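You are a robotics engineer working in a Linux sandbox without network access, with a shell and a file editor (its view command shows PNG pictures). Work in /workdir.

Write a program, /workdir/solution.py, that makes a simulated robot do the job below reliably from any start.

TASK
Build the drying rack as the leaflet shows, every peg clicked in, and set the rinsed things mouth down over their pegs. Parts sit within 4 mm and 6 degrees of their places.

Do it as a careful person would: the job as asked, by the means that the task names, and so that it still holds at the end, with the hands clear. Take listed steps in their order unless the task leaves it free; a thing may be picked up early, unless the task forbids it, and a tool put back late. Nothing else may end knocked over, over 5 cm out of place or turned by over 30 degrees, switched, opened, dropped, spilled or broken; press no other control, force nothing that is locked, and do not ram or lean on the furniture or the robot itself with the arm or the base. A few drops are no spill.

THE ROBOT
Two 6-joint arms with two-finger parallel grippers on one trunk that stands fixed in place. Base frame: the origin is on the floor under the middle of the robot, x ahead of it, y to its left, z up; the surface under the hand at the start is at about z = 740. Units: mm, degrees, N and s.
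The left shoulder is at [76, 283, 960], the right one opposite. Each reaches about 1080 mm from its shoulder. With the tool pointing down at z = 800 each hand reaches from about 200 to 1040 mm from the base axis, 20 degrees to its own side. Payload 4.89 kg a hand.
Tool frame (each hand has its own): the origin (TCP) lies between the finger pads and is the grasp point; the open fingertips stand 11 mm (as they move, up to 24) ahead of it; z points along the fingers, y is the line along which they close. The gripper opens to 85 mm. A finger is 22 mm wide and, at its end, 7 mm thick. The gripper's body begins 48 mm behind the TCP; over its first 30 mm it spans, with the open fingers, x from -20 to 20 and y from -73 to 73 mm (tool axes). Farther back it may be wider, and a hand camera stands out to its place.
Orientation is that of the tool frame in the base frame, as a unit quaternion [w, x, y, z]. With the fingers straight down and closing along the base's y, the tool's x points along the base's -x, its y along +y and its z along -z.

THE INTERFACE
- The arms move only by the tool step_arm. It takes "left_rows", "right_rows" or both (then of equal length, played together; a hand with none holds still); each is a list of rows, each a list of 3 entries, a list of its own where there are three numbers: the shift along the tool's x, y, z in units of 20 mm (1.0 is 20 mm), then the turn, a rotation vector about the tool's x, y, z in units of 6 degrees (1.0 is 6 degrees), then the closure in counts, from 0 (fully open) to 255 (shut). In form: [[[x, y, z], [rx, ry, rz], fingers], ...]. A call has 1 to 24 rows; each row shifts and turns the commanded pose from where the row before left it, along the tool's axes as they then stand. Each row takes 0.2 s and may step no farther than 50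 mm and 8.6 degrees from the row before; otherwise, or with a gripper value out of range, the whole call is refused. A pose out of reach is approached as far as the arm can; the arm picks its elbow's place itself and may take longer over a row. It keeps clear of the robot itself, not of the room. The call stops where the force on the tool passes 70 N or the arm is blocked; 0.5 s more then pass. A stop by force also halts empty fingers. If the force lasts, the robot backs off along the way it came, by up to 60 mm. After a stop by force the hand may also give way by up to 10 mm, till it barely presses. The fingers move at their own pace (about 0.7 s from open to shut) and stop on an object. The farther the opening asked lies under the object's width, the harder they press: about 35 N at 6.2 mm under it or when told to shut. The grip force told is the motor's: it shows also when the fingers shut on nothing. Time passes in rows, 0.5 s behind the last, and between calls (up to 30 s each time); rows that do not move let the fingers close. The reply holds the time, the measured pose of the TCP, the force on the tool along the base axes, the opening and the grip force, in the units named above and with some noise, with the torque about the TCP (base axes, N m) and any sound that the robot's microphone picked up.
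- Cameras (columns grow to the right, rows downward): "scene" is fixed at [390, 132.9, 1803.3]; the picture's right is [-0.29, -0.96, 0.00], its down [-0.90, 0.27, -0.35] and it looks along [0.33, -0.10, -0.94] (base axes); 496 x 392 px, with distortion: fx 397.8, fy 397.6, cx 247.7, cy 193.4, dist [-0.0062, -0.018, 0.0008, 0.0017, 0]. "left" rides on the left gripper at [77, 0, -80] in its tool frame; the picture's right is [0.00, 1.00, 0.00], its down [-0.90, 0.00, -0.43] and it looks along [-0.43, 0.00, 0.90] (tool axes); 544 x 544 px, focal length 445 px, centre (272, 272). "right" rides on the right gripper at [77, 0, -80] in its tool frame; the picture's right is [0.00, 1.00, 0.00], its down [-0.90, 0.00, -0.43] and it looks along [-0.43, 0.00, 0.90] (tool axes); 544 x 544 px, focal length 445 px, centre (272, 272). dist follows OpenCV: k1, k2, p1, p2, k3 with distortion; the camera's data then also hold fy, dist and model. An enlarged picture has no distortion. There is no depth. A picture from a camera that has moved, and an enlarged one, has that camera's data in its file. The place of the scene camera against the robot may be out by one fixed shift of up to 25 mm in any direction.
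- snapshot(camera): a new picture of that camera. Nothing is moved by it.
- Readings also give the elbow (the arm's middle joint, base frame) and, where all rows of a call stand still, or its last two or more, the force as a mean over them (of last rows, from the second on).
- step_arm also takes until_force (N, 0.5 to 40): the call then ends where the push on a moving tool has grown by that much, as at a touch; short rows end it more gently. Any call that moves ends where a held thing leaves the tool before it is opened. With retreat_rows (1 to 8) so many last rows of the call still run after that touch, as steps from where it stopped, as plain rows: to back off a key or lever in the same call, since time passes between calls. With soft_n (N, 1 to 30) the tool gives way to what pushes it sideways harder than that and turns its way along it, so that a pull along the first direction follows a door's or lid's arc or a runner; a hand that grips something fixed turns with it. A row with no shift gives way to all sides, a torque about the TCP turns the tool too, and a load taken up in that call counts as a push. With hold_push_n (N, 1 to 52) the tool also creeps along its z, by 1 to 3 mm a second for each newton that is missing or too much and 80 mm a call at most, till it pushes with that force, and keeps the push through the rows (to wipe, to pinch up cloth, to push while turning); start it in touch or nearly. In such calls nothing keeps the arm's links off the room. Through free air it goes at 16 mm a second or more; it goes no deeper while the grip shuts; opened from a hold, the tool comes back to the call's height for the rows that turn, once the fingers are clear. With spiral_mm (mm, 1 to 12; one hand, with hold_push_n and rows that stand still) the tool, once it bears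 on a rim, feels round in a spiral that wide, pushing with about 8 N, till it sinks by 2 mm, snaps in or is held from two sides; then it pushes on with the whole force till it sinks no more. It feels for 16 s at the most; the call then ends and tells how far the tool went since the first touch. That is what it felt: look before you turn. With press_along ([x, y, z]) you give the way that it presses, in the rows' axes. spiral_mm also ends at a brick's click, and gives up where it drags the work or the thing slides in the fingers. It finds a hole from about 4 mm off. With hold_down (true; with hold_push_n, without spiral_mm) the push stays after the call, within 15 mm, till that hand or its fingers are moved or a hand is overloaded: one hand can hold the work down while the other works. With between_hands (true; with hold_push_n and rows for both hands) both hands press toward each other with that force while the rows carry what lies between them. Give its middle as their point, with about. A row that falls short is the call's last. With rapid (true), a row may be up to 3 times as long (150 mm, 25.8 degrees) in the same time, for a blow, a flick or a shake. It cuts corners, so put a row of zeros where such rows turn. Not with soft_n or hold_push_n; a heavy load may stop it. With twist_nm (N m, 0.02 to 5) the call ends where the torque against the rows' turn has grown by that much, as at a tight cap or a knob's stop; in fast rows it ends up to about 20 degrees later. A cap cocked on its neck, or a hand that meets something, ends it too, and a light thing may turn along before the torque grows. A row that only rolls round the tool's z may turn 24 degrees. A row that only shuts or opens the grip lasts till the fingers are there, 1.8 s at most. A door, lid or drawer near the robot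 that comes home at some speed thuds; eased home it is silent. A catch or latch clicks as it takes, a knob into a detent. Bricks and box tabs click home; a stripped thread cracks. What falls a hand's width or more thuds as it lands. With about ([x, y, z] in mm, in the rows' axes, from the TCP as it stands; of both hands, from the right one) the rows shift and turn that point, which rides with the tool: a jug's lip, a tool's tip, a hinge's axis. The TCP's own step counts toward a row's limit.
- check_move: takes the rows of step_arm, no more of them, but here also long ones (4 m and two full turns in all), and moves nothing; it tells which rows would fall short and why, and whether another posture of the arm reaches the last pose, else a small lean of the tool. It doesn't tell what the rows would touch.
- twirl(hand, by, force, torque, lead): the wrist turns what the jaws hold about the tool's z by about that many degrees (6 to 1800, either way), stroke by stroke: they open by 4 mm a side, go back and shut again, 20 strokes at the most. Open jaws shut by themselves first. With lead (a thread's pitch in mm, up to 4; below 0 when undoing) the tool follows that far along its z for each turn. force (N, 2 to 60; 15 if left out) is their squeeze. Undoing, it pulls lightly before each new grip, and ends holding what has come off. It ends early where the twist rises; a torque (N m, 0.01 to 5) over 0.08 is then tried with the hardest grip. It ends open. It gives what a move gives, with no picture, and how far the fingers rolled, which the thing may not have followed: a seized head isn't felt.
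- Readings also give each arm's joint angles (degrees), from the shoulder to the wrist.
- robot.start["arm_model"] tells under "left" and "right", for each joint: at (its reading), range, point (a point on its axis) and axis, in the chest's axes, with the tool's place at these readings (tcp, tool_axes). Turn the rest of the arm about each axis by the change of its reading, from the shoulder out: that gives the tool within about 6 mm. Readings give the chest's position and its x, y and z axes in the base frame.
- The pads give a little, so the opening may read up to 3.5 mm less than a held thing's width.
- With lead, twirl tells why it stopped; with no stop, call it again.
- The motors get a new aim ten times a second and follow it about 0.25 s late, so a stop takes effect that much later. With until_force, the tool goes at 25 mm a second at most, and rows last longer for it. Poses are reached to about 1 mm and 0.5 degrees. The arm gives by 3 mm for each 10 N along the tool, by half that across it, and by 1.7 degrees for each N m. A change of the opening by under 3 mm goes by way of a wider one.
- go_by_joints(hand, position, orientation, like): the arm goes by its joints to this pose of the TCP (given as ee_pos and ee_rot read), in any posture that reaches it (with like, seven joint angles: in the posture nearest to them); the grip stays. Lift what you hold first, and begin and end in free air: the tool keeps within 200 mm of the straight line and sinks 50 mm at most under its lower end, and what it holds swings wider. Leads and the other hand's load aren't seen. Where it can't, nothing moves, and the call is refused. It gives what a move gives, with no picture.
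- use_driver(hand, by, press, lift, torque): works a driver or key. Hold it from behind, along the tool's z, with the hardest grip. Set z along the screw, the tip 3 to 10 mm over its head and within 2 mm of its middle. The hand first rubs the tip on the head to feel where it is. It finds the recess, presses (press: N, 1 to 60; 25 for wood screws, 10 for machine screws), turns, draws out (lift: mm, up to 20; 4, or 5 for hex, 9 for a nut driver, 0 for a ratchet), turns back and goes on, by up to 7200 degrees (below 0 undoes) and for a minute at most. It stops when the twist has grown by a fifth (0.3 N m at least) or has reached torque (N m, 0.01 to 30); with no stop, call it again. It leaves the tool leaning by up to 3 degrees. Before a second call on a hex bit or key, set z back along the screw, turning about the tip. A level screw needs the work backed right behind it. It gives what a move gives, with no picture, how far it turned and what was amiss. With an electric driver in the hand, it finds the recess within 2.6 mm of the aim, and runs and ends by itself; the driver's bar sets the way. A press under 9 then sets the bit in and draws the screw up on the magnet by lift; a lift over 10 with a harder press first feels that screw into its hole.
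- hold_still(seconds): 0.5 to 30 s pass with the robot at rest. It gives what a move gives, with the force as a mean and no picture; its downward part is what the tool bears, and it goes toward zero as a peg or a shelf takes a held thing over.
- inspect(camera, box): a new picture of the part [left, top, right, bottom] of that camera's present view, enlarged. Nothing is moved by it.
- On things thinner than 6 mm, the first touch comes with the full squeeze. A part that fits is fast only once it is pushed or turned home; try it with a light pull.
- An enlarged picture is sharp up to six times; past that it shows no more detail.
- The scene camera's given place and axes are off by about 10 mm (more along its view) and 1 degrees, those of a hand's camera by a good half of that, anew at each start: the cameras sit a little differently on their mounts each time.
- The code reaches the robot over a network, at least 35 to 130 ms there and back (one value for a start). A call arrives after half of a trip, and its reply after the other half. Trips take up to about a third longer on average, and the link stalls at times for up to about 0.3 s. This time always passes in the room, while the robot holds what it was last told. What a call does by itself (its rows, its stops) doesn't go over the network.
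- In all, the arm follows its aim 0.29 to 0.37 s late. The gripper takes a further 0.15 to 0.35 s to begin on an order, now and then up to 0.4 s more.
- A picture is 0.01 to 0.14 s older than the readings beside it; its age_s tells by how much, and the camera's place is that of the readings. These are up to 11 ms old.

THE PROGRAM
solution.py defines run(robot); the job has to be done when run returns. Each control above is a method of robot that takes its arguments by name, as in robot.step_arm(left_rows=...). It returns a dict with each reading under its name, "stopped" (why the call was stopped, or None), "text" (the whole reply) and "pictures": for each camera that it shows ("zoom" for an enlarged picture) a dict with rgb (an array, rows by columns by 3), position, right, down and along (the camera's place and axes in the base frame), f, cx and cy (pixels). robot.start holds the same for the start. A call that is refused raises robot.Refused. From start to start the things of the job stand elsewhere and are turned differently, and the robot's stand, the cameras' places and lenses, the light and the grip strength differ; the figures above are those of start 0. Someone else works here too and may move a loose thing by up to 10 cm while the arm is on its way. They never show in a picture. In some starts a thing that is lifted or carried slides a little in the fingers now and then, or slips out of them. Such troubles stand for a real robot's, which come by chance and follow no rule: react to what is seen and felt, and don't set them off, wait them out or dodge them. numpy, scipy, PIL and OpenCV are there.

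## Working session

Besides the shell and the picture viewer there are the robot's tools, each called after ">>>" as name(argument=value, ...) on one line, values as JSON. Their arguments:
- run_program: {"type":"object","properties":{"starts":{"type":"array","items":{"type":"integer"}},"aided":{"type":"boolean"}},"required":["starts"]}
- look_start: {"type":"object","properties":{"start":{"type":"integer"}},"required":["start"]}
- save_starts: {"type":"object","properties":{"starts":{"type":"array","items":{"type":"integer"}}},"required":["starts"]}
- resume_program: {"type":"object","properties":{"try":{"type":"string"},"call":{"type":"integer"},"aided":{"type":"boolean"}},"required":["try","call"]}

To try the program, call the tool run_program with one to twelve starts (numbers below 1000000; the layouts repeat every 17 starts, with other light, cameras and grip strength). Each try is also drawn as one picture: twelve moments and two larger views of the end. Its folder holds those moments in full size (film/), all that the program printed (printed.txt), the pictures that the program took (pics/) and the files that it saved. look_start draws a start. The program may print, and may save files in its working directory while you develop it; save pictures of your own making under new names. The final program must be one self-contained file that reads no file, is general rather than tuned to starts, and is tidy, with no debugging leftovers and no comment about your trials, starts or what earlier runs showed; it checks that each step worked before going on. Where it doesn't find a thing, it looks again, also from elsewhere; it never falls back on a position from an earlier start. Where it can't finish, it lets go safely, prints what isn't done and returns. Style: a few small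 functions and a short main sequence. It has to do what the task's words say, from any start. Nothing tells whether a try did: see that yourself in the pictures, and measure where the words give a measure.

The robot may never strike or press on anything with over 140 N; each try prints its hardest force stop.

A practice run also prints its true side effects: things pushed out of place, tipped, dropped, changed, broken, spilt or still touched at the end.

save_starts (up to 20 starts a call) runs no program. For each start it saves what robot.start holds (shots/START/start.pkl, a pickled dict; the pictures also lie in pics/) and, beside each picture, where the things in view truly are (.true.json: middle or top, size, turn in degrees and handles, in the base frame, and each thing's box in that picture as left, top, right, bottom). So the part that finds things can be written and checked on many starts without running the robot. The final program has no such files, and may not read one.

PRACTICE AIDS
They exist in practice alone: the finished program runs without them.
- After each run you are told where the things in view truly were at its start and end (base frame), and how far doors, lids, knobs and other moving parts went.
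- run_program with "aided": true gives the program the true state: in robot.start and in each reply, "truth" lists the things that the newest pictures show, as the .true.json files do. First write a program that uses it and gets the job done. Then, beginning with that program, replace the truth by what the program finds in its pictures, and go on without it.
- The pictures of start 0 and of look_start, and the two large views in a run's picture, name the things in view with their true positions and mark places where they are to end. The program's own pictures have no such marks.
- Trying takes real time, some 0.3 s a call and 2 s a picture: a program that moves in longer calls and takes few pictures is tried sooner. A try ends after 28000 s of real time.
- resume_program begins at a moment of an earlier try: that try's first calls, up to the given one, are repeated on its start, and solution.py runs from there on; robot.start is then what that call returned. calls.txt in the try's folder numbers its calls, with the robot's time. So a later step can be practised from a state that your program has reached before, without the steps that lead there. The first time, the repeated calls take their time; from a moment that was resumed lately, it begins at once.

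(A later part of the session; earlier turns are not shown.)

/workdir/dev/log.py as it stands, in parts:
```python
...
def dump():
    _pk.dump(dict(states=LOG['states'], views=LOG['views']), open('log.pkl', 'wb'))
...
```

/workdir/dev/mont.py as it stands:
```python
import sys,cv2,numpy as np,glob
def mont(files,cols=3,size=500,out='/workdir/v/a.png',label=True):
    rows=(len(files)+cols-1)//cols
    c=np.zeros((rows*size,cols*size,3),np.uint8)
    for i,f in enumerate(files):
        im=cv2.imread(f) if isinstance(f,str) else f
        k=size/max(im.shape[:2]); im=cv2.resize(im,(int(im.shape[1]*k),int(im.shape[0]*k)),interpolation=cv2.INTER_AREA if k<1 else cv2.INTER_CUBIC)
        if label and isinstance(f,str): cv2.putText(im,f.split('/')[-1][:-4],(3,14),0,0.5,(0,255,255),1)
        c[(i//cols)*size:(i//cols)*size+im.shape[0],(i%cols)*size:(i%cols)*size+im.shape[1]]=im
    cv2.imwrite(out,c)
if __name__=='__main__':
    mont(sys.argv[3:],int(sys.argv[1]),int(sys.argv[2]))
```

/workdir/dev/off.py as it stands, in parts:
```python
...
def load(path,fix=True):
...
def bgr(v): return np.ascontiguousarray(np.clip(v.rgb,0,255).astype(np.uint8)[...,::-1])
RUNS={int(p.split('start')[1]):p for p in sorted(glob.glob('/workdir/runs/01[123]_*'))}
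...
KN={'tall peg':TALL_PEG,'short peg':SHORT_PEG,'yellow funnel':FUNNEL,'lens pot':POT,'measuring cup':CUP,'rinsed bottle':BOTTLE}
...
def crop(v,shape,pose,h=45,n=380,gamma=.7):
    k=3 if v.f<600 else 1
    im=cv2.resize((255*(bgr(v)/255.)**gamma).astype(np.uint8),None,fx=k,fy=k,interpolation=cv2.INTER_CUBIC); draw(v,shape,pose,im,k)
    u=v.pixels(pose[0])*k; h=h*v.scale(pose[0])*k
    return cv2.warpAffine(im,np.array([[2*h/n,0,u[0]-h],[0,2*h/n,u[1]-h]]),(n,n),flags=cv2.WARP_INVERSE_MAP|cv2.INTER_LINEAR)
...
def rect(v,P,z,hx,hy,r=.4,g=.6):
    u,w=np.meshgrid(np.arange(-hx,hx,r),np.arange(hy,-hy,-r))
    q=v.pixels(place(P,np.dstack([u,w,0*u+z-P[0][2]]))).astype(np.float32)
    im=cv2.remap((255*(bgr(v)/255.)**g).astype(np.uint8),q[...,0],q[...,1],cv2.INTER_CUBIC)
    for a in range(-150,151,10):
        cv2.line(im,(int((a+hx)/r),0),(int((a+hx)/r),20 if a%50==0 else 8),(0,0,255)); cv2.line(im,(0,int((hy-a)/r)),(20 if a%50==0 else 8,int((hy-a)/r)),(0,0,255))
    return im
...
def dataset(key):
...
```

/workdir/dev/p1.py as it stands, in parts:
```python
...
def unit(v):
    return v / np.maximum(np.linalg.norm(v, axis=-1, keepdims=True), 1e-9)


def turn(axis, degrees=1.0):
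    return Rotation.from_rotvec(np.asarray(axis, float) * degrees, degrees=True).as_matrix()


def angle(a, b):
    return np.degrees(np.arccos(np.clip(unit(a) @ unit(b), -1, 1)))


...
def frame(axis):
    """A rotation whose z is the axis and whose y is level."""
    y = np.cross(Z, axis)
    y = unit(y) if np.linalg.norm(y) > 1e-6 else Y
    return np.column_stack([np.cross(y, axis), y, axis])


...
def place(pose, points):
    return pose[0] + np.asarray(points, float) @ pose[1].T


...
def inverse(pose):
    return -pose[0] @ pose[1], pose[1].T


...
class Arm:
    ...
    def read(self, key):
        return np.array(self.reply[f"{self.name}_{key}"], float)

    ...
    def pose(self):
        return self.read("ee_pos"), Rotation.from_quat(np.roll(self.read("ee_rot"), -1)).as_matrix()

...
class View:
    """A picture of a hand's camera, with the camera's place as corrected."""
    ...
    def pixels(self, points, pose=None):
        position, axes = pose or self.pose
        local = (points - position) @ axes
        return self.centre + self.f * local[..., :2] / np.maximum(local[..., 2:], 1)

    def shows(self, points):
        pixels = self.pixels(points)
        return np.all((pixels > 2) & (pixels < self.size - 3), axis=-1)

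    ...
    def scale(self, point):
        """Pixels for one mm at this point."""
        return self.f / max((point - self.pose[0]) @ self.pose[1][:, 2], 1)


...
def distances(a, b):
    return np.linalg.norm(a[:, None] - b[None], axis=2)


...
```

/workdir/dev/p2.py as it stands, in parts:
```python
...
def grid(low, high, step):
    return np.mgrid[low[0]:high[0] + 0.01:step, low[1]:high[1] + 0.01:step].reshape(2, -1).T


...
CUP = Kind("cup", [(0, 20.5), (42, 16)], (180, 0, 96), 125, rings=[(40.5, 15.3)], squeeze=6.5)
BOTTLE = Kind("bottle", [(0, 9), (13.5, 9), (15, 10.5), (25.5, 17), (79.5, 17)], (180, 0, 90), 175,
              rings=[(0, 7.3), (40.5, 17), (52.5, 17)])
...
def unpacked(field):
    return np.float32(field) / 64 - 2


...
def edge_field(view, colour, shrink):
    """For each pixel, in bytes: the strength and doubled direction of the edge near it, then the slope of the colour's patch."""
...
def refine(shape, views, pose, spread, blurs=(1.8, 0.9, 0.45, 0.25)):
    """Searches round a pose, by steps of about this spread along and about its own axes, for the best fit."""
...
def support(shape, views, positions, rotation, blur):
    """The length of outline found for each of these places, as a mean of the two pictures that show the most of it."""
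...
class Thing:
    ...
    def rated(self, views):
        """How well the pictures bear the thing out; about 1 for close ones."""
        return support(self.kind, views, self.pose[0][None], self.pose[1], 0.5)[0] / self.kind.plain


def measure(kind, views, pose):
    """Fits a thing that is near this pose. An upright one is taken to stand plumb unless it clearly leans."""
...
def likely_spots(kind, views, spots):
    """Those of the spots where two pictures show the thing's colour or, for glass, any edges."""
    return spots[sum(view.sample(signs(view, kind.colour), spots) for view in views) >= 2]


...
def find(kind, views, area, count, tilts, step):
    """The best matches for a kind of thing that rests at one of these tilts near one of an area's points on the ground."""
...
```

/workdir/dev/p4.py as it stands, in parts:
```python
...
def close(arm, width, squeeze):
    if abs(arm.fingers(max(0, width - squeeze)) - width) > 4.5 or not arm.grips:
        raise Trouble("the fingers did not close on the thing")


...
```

View /workdir/v/a.png

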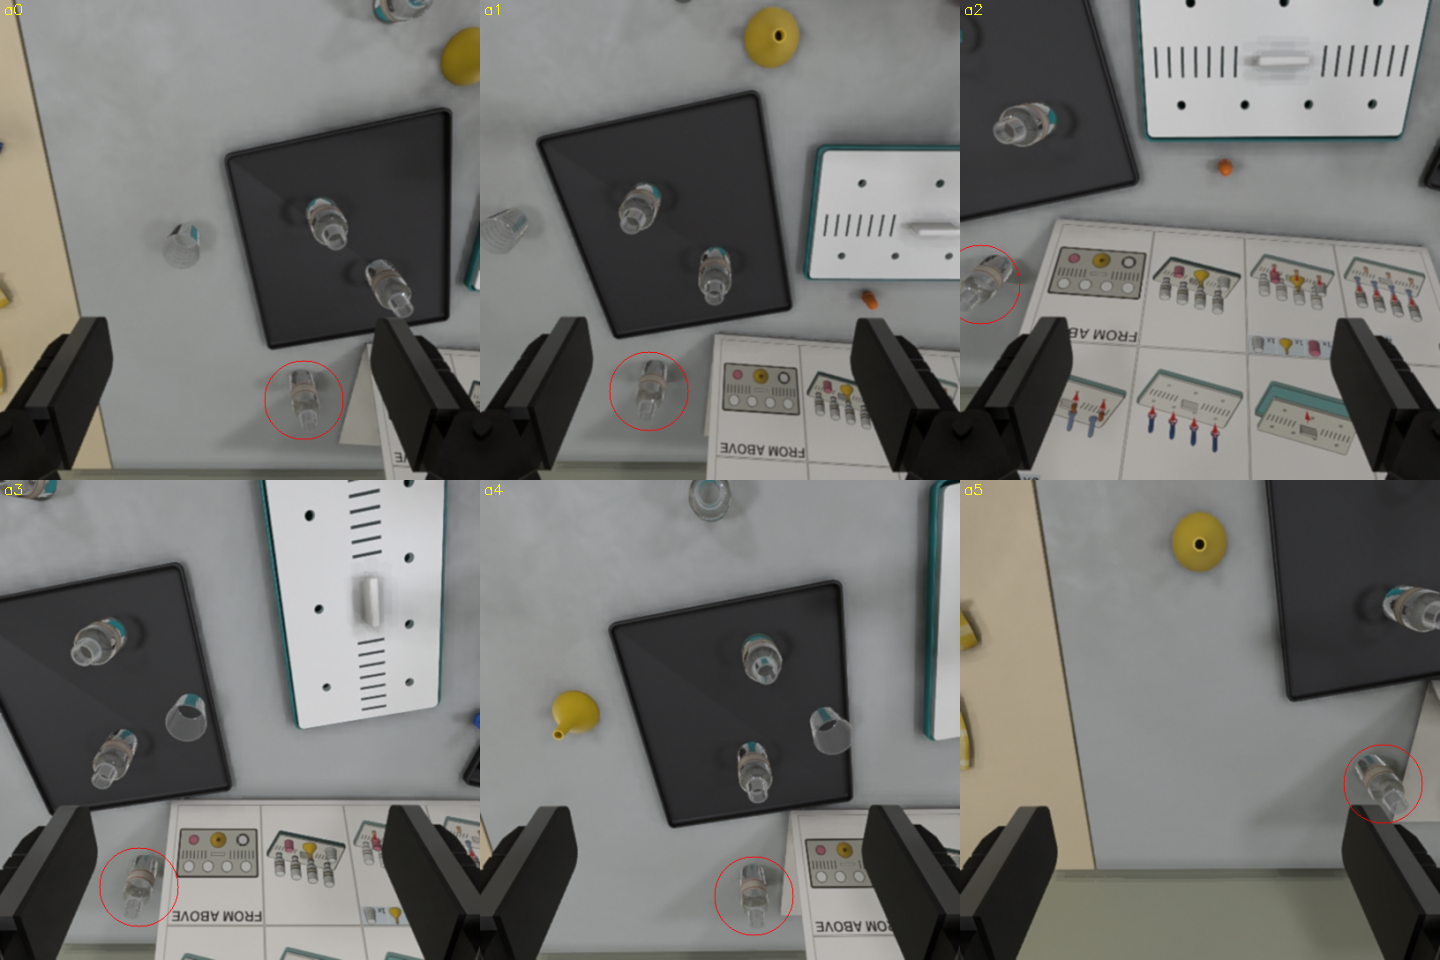

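```bash
cd /workdir; cat > /tmp/t3.py <<'E'
exec(open('dev/off.py').read())
ims=[]
for key in ('9','14'):
    V,b,T=dataset(key)
    t=max((t for t in T if t['name']=='rinsed bottle'),key=lambda t:t['centre'][0]); p=np.array(t['centre'],float); print(p)
    th=measure(BOTTLE,V,(p,frame(-Z))); print(th.pose[0])
    vs=sorted([v for v in V if v.shows(p)],key=lambda v:np.linalg.norm(v.pose[0]-p))
    for i,v in enumerate(vs):
        print(round(th.rated([v,v]),2),v.pose[0])
        if i<3:
            im=crop(v,BOTTLE,th.pose,60,480); cv2.imwrite(f'/tmp/a{len(ims)}.png',im); ims.append(f'/tmp/a{len(ims)}.png')
print(len(ims)); os.system('python3 dev/mont.py 3 480 '+' '.join(ims[:6]))
E
python3 /tmp/t3.py
```

```text
[ 893. -351.  780.]
[ 892.28 -350.06  779.9 ]
0.19 [ 655.79 -256.29 1148.89]
0.17 [ 649.31 -428.57 1150.72]
0.22 [ 666.09 -108.79 1150.11]
0.21 [ 661.2  -594.35 1151.86]
0.23 [ 505.89 -263.85 1150.5 ]
0.27 [ 490.31 -433.1  1152.41]
0.0 [ 495.39 -116.43 1151.3 ]
0.0 [ 473.99 -585.86 1150.75]
[ 918. -392.  780.]
[ 919.42 -392.48  778.26]
0.16 [ 657.36 -426.65 1139.36]
0.21 [ 663.96 -254.65 1136.36]
0.25 [ 667.26 -594.35 1140.46]
0.28 [ 498.26 -436.14 1138.97]
0.34 [ 514.16 -265.35 1140.26]
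0.16 [ 474.97 -582.65 1137.36]
0.0 [ 496.57 -114.85 1136.06]
6
```

View /workdir/v/a.png

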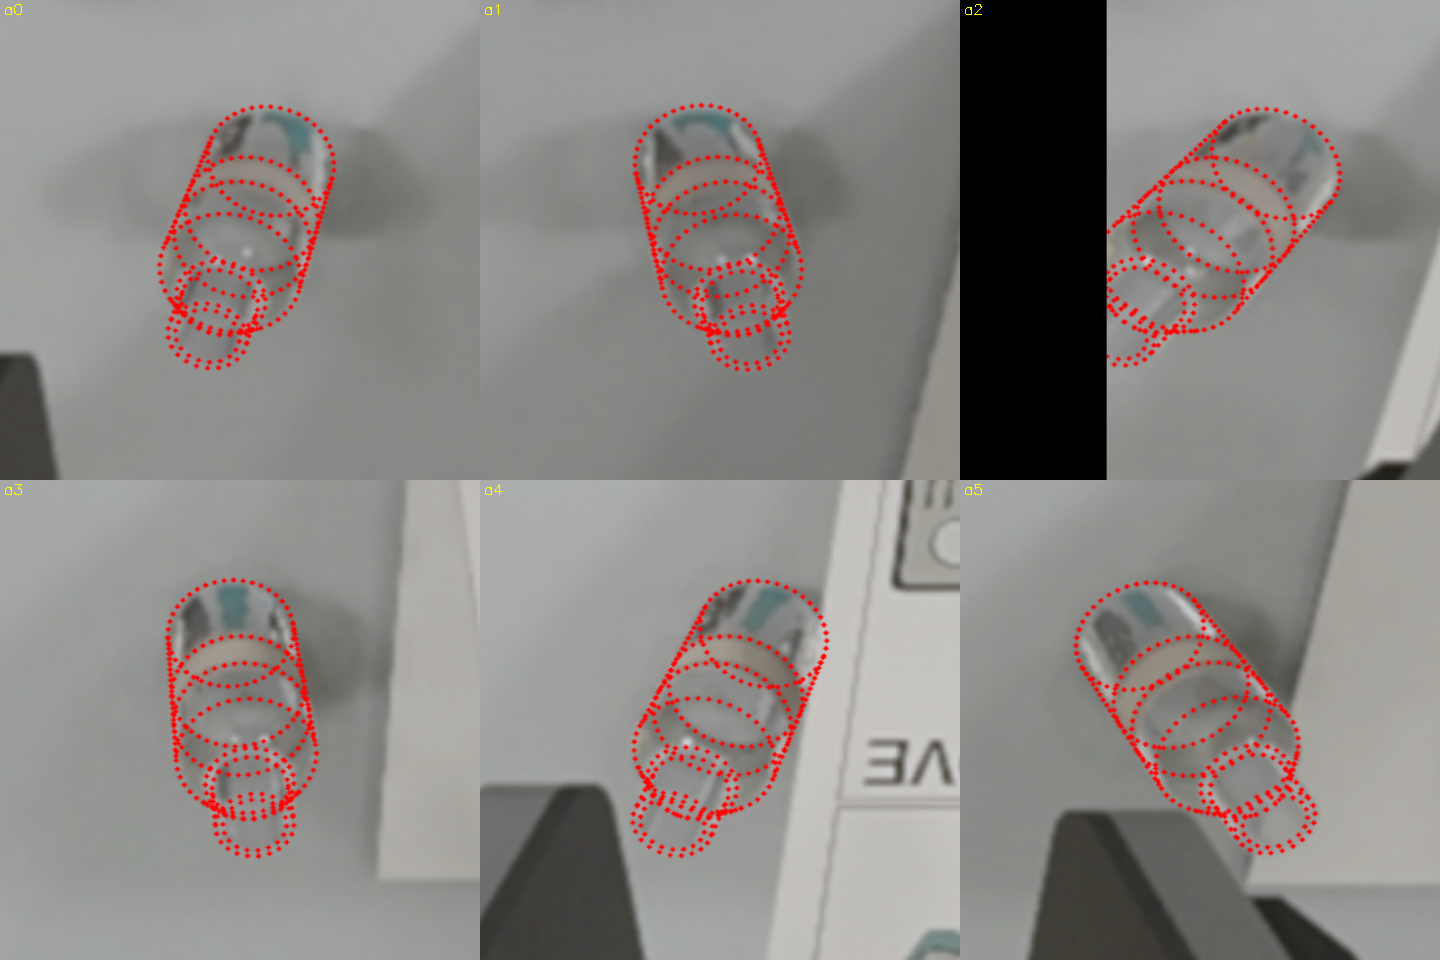

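```bash
cd /workdir; cat > /tmp/t4.py <<'E'
exec(open('dev/off.py').read())
for key in eval(sys.argv[1]):
    _,V=load(RUNS[key]); T=pickle.load(open(f'/tmp/truth{key}.pkl','rb'))
    groups={}
    for v in V:
        if isinstance(v.tag,tuple): groups.setdefault(v.tag[:2],[]).append(v)
    if key==17: print([(k,len(g),g[0].f) for k,g in groups.items()])
    out=[]
    for t in T:
        kind=KN[t['name']]; p=np.array(t['centre'],float)
        if kind.colour: continue
        vs=sorted([v for v in V if isinstance(v.tag,tuple) and np.linalg.norm(v.pixels(p)-v.size/2)<120],key=lambda v:np.linalg.norm(v.pixels(p)-v.size/2))[:2]
        if len(vs)<2: continue
        a=np.pad(grid(p-18,p+18,3),((0,0),(0,1)))+742*Z
        r=[max((f.rated(vs) for f in find(k,vs,a,1,k.tilts,3)),default=0) for k in (kind, CUP if kind is BOTTLE else BOTTLE)]
        out.append(f"{kind.name[0]} {r[0]:.2f}/{r[1]:.2f}")
        edge_field.cache_clear()
    print(key,' '.join(out),flush=True)
E
(python3 /tmp/t4.py "[17,18,19,20,21,22,23,25]" > /tmp/o1.txt 2>&1 &) ; python3 /tmp/t4.py "range(26,34)"; sleep 10; cat /tmp/o1.txt | cut -c1-600
```

```text
Traceback (most recent call last):
  File "/tmp/t4.py", line 6, in <module>
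    if isinstance(v.tag,tuple): groups.setdefault(v.tag[:2],[]).append(v)
                                ~~~~~~~~~~~~~~~~~^^^^^^^^^^^^^^
TypeError: unhashable type: 'dict'Traceback (most recent call last):
  File "/tmp/t4.py", line 6, in <module>
    if isinstance(v.tag,tuple): groups.setdefault(v.tag[:2],[]).append(v)
                                ~~~~~~~~~~~~~~~~~^^^^^^^^^^^^^^
TypeError: unhashable type: 'dict'
```

```bash
cd /workdir; sed -i '/groups/d' /tmp/t4.py; sed -i '/^    for v in V:$/d' /tmp/t4.py
(python3 /tmp/t4.py "[17,18,19,20,21,22,23,25]" > /tmp/o1.txt 2>&1 &) ; python3 /tmp/t4.py "range(26,34)"; sleep 10; cat /tmp/o1.txt | cut -c1-600
```

```text
26 b 0.99/0.40 c 0.92/0.00
27 b 0.84/0.34 c 0.95/0.00
28 b 0.98/0.65 c 0.89/0.05
29 b 0.88/0.27 c 0.75/0.19
30 b 0.45/0.68 c 1.10/0.46
31 b 1.00/0.45 c 1.09/0.43
32 b 1.03/0.61 c 0.93/0.00
33 b 1.04/0.42 c 0.91/0.18
17 b 0.82/0.34 c 0.84/0.12
18 b 1.07/0.44 c 1.13/0.68
19 b 0.80/0.37 c 0.77/0.36
20 b 0.95/0.34 c 0.98/0.41
21 b 0.85/0.34 c 0.89/0.00
22 b 0.65/0.34 c 0.75/0.04
23 b 0.79/0.62 c 0.95/0.00
25 b 0.98/0.33 c 0.81/0.41
```

```bash
cd /workdir; cat > /tmp/t5.py <<'E'
exec(open('dev/off.py').read())
key=30
_,V=load(RUNS[key]); T=pickle.load(open(f'/tmp/truth{key}.pkl','rb'))
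t=[t for t in T if t['name']=='rinsed bottle' and t['tilt']>45][0]; p=np.array(t['centre'],float); print(t)
vs=sorted([v for v in V if isinstance(v.tag,tuple) and np.linalg.norm(v.pixels(p)-v.size/2)<120],key=lambda v:np.linalg.norm(v.pixels(p)-v.size/2))
print(len(vs)); vs=vs[:2]
a=np.pad(grid(p-18,p+18,3),((0,0),(0,1)))+740*Z
ims=[]
for k in (BOTTLE,CUP):
    F=find(k,vs,a,1,k.tilts,3)
    for f in F: print(k.name,f.pose[0],f.axis,f.rated(vs))
    for v in vs:
        if k is BOTTLE: cv2.imwrite(f'/tmp/a{len(ims)}.png',cv2.resize(bgr(v),(480,480))); ims.append(f'/tmp/a{len(ims)}.png')
        cv2.imwrite(f'/tmp/a{len(ims)}.png',crop(v,k,F[0].pose,60,480)); ims.append(f'/tmp/a{len(ims)}.png')
os.system('python3 dev/mont.py 3 480 '+' '.join(ims[:6]))
E
python3 /tmp/t5.py
```

```text
{'name': 'rinsed bottle', 'centre': [517.0, -115.0, 757.0], 'size': [34.0, 34.0, 80.0], 'yaw': 9.0, 'tilt': 90, 'foot_top_z': [737.0, 777.0]}
2
bottle [ 517.57 -125.19  758.58] [-0.15  0.98  0.1 ] 0.4572683445205055
bottle [ 510.71 -110.19  760.53] [ 0.94  0.3  -0.14] 0.05527861445274679
bottle [ 504.71 -139.09  757.95] [ 0.99  0.14 -0.03] 0.0
cup [ 511.23 -109.38  764.05] [-0.92 -0.18 -0.35] 0.6507181630857737
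cup [508.45 -95.37 766.64] [-0.92 -0.18 -0.35] 0.6364857173610038
cup [ 516.   -132.84  767.85] [-1.   -0.05 -0.08] 0.5203519890642003
cup [ 517.24 -104.98  756.64] [ 0.22 -0.95 -0.21] 0.417925280955643
cup [ 513.75 -115.33  766.21] [-0.49  0.87 -0.1 ] 0.07424372002346735
```

View /workdir/v/a.png

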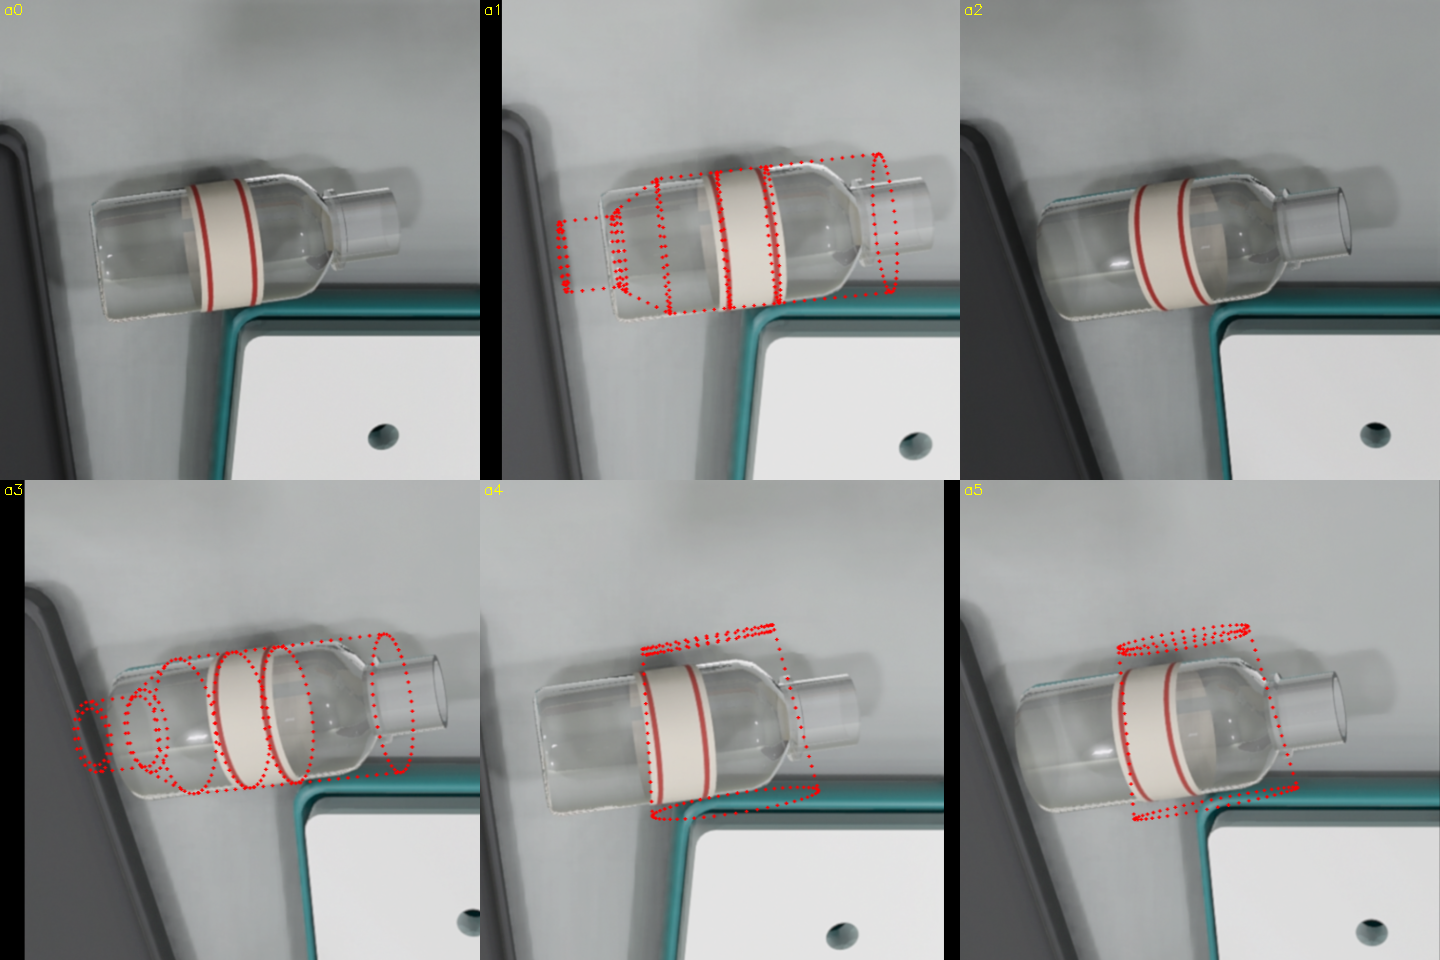

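```bash
cd /workdir; cat > /tmp/t5.py <<'E'
exec(open('dev/off.py').read())
key=30
_,V=load(RUNS[key]); T=pickle.load(open(f'/tmp/truth{key}.pkl','rb'))
t=[t for t in T if t['name']=='rinsed bottle' and t['tilt']>45][0]; p=np.array(t['centre'],float); print(t)
vs=sorted([v for v in V if isinstance(v.tag,tuple) and np.linalg.norm(v.pixels(p)-v.size/2)<120],key=lambda v:np.linalg.norm(v.pixels(p)-v.size/2))
th=measure(BOTTLE,vs,(p,frame(turn(Z,279)@X))); print(th.pose[0],th.axis,th.rated(vs))
a=np.pad(grid(p-18,p+18,3),((0,0),(0,1)))+757*Z
ls=likely_spots(BOTTLE,vs,a); print(len(a),len(ls),distances(ls,p[None]).min())
for h in range(0,360,20):
    s=support(BOTTLE,vs,a,frame(turn(Z,h)@X),1.5); print(h,a[s.argmax()],round(s.max(),1))
E
python3 /tmp/t5.py
```

```text
{'name': 'rinsed bottle', 'centre': [517.0, -115.0, 757.0], 'size': [34.0, 34.0, 80.0], 'yaw': 9.0, 'tilt': 90, 'foot_top_z': [737.0, 777.0]}
[ 516.96 -112.5   755.75] [ 0.21 -0.97 -0.15] 0.5416712441424401
169 169 0.0
0 [ 517. -133.  757.] 73.9
20 [ 517. -109.  757.] 95.4
40 [ 523. -106.  757.] 20.5
60 [ 499. -133.  757.] 0.0
80 [ 514. -133.  757.] 15.5
100 [ 517. -127.  757.] 97.2
120 [ 514. -109.  757.] 14.4
140 [ 499. -133.  757.] 0.0
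160 [ 505. -133.  757.] 8.3
180 [499. -97. 757.] 30.6
200 [ 535. -103.  757.] 75.0
220 [ 511. -115.  757.] 12.9
240 [ 499. -133.  757.] 0.0
260 [ 517. -118.  757.] 48.1
280 [ 517. -112.  757.] 150.0
300 [ 511. -112.  757.] 14.3
320 [ 499. -133.  757.] 0.0
340 [ 502. -133.  757.] 7.0
```

```bash
cd /workdir; cat > /tmp/t5.py <<'E'
exec(open('dev/off.py').read())
key=30
_,V=load(RUNS[key]); T=pickle.load(open(f'/tmp/truth{key}.pkl','rb'))
t=[t for t in T if t['name']=='rinsed bottle' and t['tilt']>45][0]; p=np.array(t['centre'],float); print(t)
vs=sorted([v for v in V if isinstance(v.tag,tuple) and np.linalg.norm(v.pixels(p)-v.size/2)<120],key=lambda v:np.linalg.norm(v.pixels(p)-v.size/2))
print(angle(vs[0].pose[0]-p,vs[1].pose[0]-p),[v.scale(p) for v in vs])
P=(p,frame(turn(Z,279)@X)); print(Thing(BOTTLE,P).rated(vs))
Q=refine(BOTTLE,vs,P,np.array([.5,.5,.5,1,1,0]),(0.45,.25)); th=Thing(BOTTLE,Q); print(th.pose[0],th.axis,th.rated(vs))
ims=[]
for v in vs:
    cv2.imwrite(f'/tmp/a{len(ims)}.png',crop(v,BOTTLE,Q,46,760)); ims.append(f'/tmp/a{len(ims)}.png')
os.system('python3 dev/mont.py 2 760 '+' '.join(ims[:6]))
for i in range(6):
    th=measure(BOTTLE,vs,(p+[0,3,0],frame(turn(Z,280)@X))); print(th.pose[0],th.axis,th.rated(vs))
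E
python3 /tmp/t5.py
```

```text
{'name': 'rinsed bottle', 'centre': [517.0, -115.0, 757.0], 'size': [34.0, 34.0, 80.0], 'yaw': 9.0, 'tilt': 90, 'foot_top_z': [737.0, 777.0]}
23.59188667362774 [np.float64(4.1841682684867685), np.float64(4.181666426747342)]
0.20201285146019124
[ 517.44 -114.43  756.88] [ 0.13 -0.99  0.04] 0.4190974815688927
[ 516.97 -112.49  755.69] [ 0.21 -0.97 -0.15] 0.5415764694878309
[ 516.98 -112.5   755.7 ] [ 0.21 -0.97 -0.15] 0.5403505168422911
[ 516.97 -112.49  755.68] [ 0.21 -0.97 -0.15] 0.5410263910334528
[ 516.98 -112.5   755.69] [ 0.21 -0.97 -0.15] 0.541283995013593
[ 516.95 -112.5   755.72] [ 0.21 -0.97 -0.16] 0.5397948229259079
[ 516.95 -112.49  755.73] [ 0.21 -0.97 -0.16] 0.5403032648039083
```

View /workdir/v/a.png

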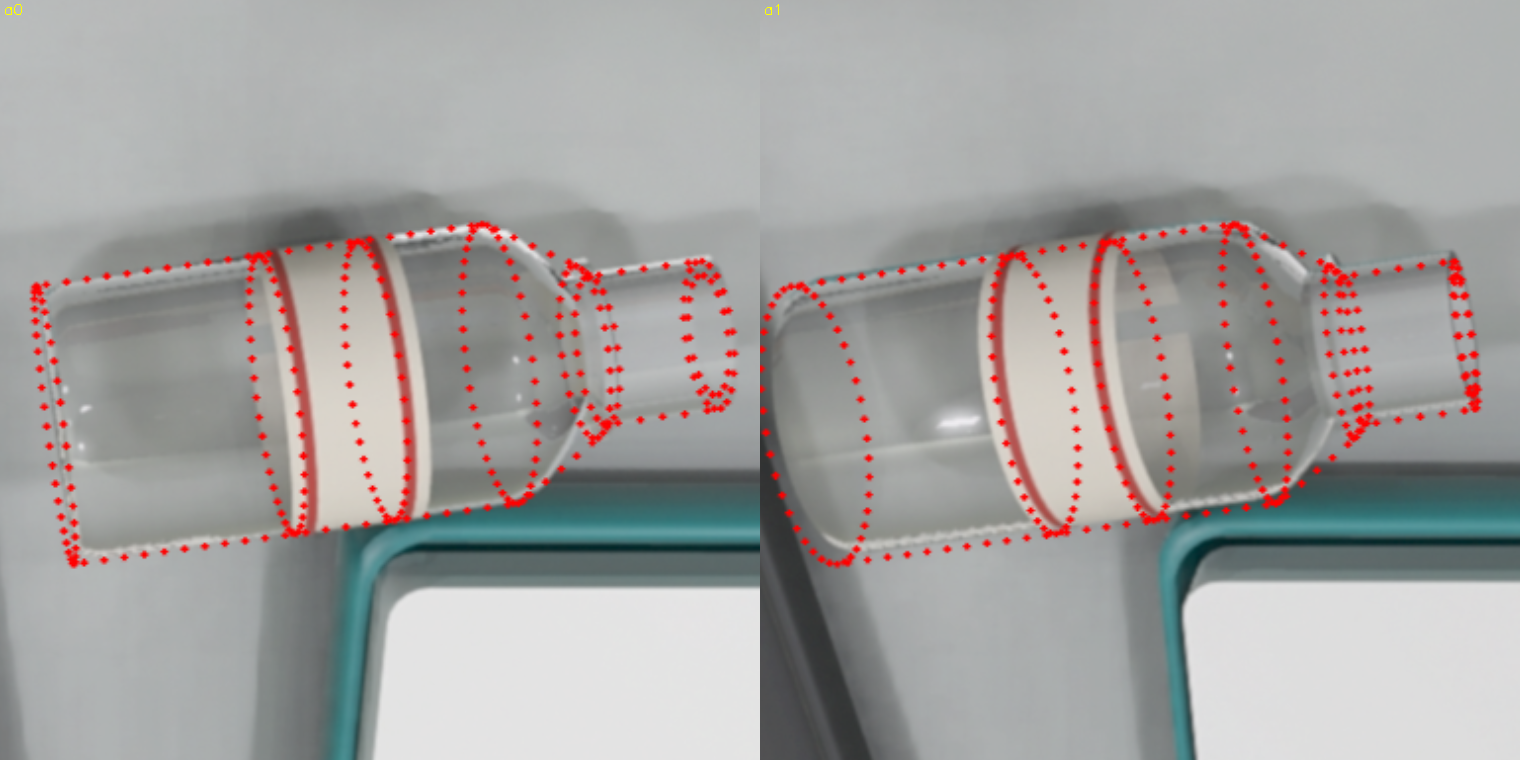

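```bash
cd /workdir; cat > /tmp/t6.py <<'E'
exec(open('dev/off.py').read())
data=[]
for key in [k for k in range(17,34) if k!=24]:
    _,V=load(RUNS[key]); T=pickle.load(open(f'/tmp/truth{key}.pkl','rb'))
    for t in T:
        kind=KN[t['name']]; p=np.array(t['centre'],float)
        vs=sorted([v for v in V if isinstance(v.tag,tuple) and np.linalg.norm(v.pixels(p)-v.size/2)<120],key=lambda v:np.linalg.norm(v.pixels(p)-v.size/2))[:3]
        if len(vs)<2: continue
        for v in vs: v.truth=None; v.tag=None
        data.append((key,t,[dict(raw=v.raw,balance=v.balance,size=v.size,f=v.f,centre=v.centre,stated=v.stated,pose=v.pose) for v in vs]))
pickle.dump(data,open('/tmp/close.pkl','wb')); print(len(data), sum(len(d[2]) for d in data))
from collections import Counter
print(Counter((d[1]['name'],d[1]['tilt']>20) for d in data))
E
python3 /tmp/t6.py; cat >> dev/off.py <<'E'
def close_sets():
    out=[]
    for key,t,ds in pickle.load(open('/tmp/close.pkl','rb')):
        vs=[]
        for d in ds:
            v=View.__new__(View); v.__dict__.update(d); vs.append(v)
        out.append((key,t,vs))
    return out
E
cat > /tmp/t7.py <<'E'
exec(open('dev/off.py').read())
C=close_sets()
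ims=[]
for kind in (BOTTLE,CUP):
    S=np.arange(-3,kind.length+3,.25); R=np.arange(4,24,.25)
    acc=np.zeros((3,len(R),len(S))); n=0
    for key,t,vs in C:
        if KN[t['name']] is not kind or t['tilt']>20: continue
        th=measure(kind,vs,(np.array(t['centre'],float),frame(-Z)))
        print(kind.name,key,th.pose[0]-t['centre'],round(th.rated(vs),2))
        for v in vs:
            eye=place(inverse(th.pose),v.pose[0]); a0=np.arctan2(eye[1],eye[0]); F=unpacked(edge_field(v,None,1)); n+=1
            for j,As in enumerate((np.radians(np.arange(-50,51,5)),np.radians(np.arange(130,231,5)),np.radians([90,270]))):
                for a in As+a0:
                    r,s=np.meshgrid(R,S,indexing='ij')
                    P=np.dstack([r*np.cos(a),r*np.sin(a),s-kind.length/2]); d=np.array([-np.sin(a),np.cos(a),0])*.1 if j<2 else Z*.1
                    u=v.pixels(place(th.pose,P)); dd=unit(v.pixels(place(th.pose,P+d))-u); f=cv2.remap(F,*np.float32(u).transpose(2,0,1),cv2.INTER_LINEAR)
                    acc[j]+=(f[...,0]*(dd[...,0]**2-dd[...,1]**2)+f[...,1]*2*dd[...,0]*dd[...,1])/len(As)
        edge_field.cache_clear()
    acc/=n
    im=np.vstack([cv2.applyColorMap(np.uint8(np.clip(a[::-1]*300,0,255)),cv2.COLORMAP_INFERNO) for a in acc]); im=cv2.resize(im,None,fx=3,fy=3,interpolation=cv2.INTER_CUBIC)
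    for j in range(3):
        for s in range(0,81,5): cv2.line(im,(int((s+3)*12+1),j*240),(int((s+3)*12+1),j*240+(14 if s%10 else 28)),(255,255,255))
        for r in (5,10,15,20): cv2.line(im,(0,int(j*240+(23.75-r)*12+1)),(20,int(j*240+(23.75-r)*12+1)),(255,255,255))
        cv2.polylines(im,[np.int32([[(s+kind.length/2+3)*12+1,j*240+(23.75-r)*12+1] for s,r in kind.profile])],False,(0,255,0))
    ims.append(im)
cv2.imwrite('v/a.png',np.hstack(ims))
E
python3 /tmp/t7.py
```

```text
50 101
Counter({('measuring cup', False): 16, ('rinsed bottle', False): 15, ('tall peg', True): 10, ('short peg', True): 8, ('rinsed bottle', True): 1})
bottle 17 [-0.    0.68 -1.78] 0.82
bottle 18 [ 0.37  0.23 -2.39] 1.08
bottle 19 [-1.02  0.67 -0.31] 0.81
bottle 20 [ 0.56  0.59 -1.19] 0.95
bottle 21 [ 0.92  0.   -1.48] 0.85
bottle 22 [-0.78  1.08 -0.04] 0.65
bottle 23 [ 0.41  0.9  -1.59] 0.79
bottle 25 [ 0.15 -0.96 -1.8 ] 0.98
bottle 26 [ 0.35  0.09 -0.6 ] 0.99
bottle 27 [ 0.13 -0.26 -0.71] 0.84
bottle 28 [-0.05  0.54 -0.75] 0.98
bottle 29 [ 0.01 -1.13 -2.96] 0.88
bottle 31 [ 0.86 -1.07 -1.42] 1.0
bottle 32 [ 1.13  0.96 -1.24] 1.03
bottle 33 [ 0.72 -0.79 -1.03] 1.04
cup 17 [ 0.06  0.7  -2.28] 0.84
cup 18 [-0.02  0.75 -0.75] 1.13
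cup 19 [-0.53  0.52 -1.25] 0.77
cup 20 [ 0.2   0.97 -0.54] 0.98
cup 21 [ 0.96 -0.51 -0.6 ] 0.89
cup 22 [-0.37  0.66 -0.93] 0.75
cup 23 [-0.05  0.93 -0.52] 0.95
cup 25 [ 1.01 -0.83 -1.58] 0.81
cup 26 [ 0.1  -0.16 -0.86] 0.92
cup 27 [ 0.4  -1.14 -0.3 ] 0.95
cup 28 [-0.13  0.35 -0.92] 0.89
cup 29 [ 0.41 -1.45 -1.44] 0.75
cup 30 [-0.22  0.39 -0.98] 1.1
cup 31 [ 1.11 -0.43 -0.53] 1.09
cup 32 [ 0.83  0.59 -2.25] 0.93
cup 33 [ 0.91 -0.   -0.1 ] 0.91
```

View /workdir/v/a.png

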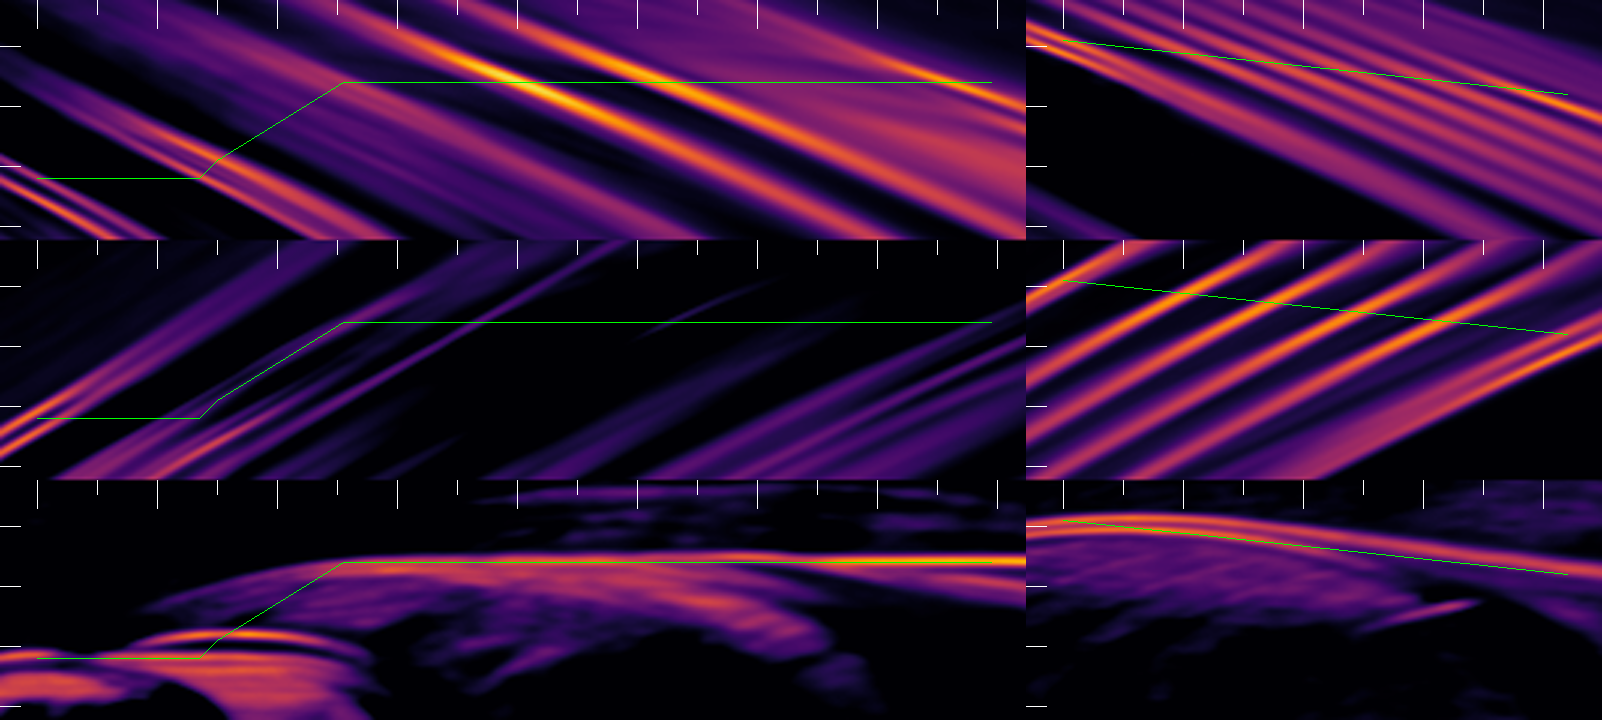

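```bash
cd /workdir; sed -i 's/th=measure(kind,vs,(np.array(t\[.centre.\],float),frame(-Z)))/p=np.array(t["centre"],float); p[2]=(740 if p[2]-kind.length\/2<742 else 744)+kind.length\/2; th=Thing(kind,refine(kind,vs,(p,frame(-Z)),np.array([1,1,0,0,0,0]),(.9,.45,.25)))/; s/^        print(kind.name.*$//' /tmp/t7.py; cat >> /tmp/t7.py <<'E'
key,t,vs=[c for c in C if c[1]['name']=='rinsed bottle' and c[1]['tilt']>45][0]
P=(np.array([517.4,-114.6,757.]),turn(Z,99))
a=cv2.imread('v/a.png'); b=np.hstack([rect(v,P,757,48,22,.12,1) for v in vs[:2]]); b=np.pad(b,((0,0),(0,a.shape[1]-b.shape[1]),(0,0)))
cv2.imwrite('v/a.png',np.vstack([a,b]))
E
python3 /tmp/t7.py
```

```text
(no output)
```

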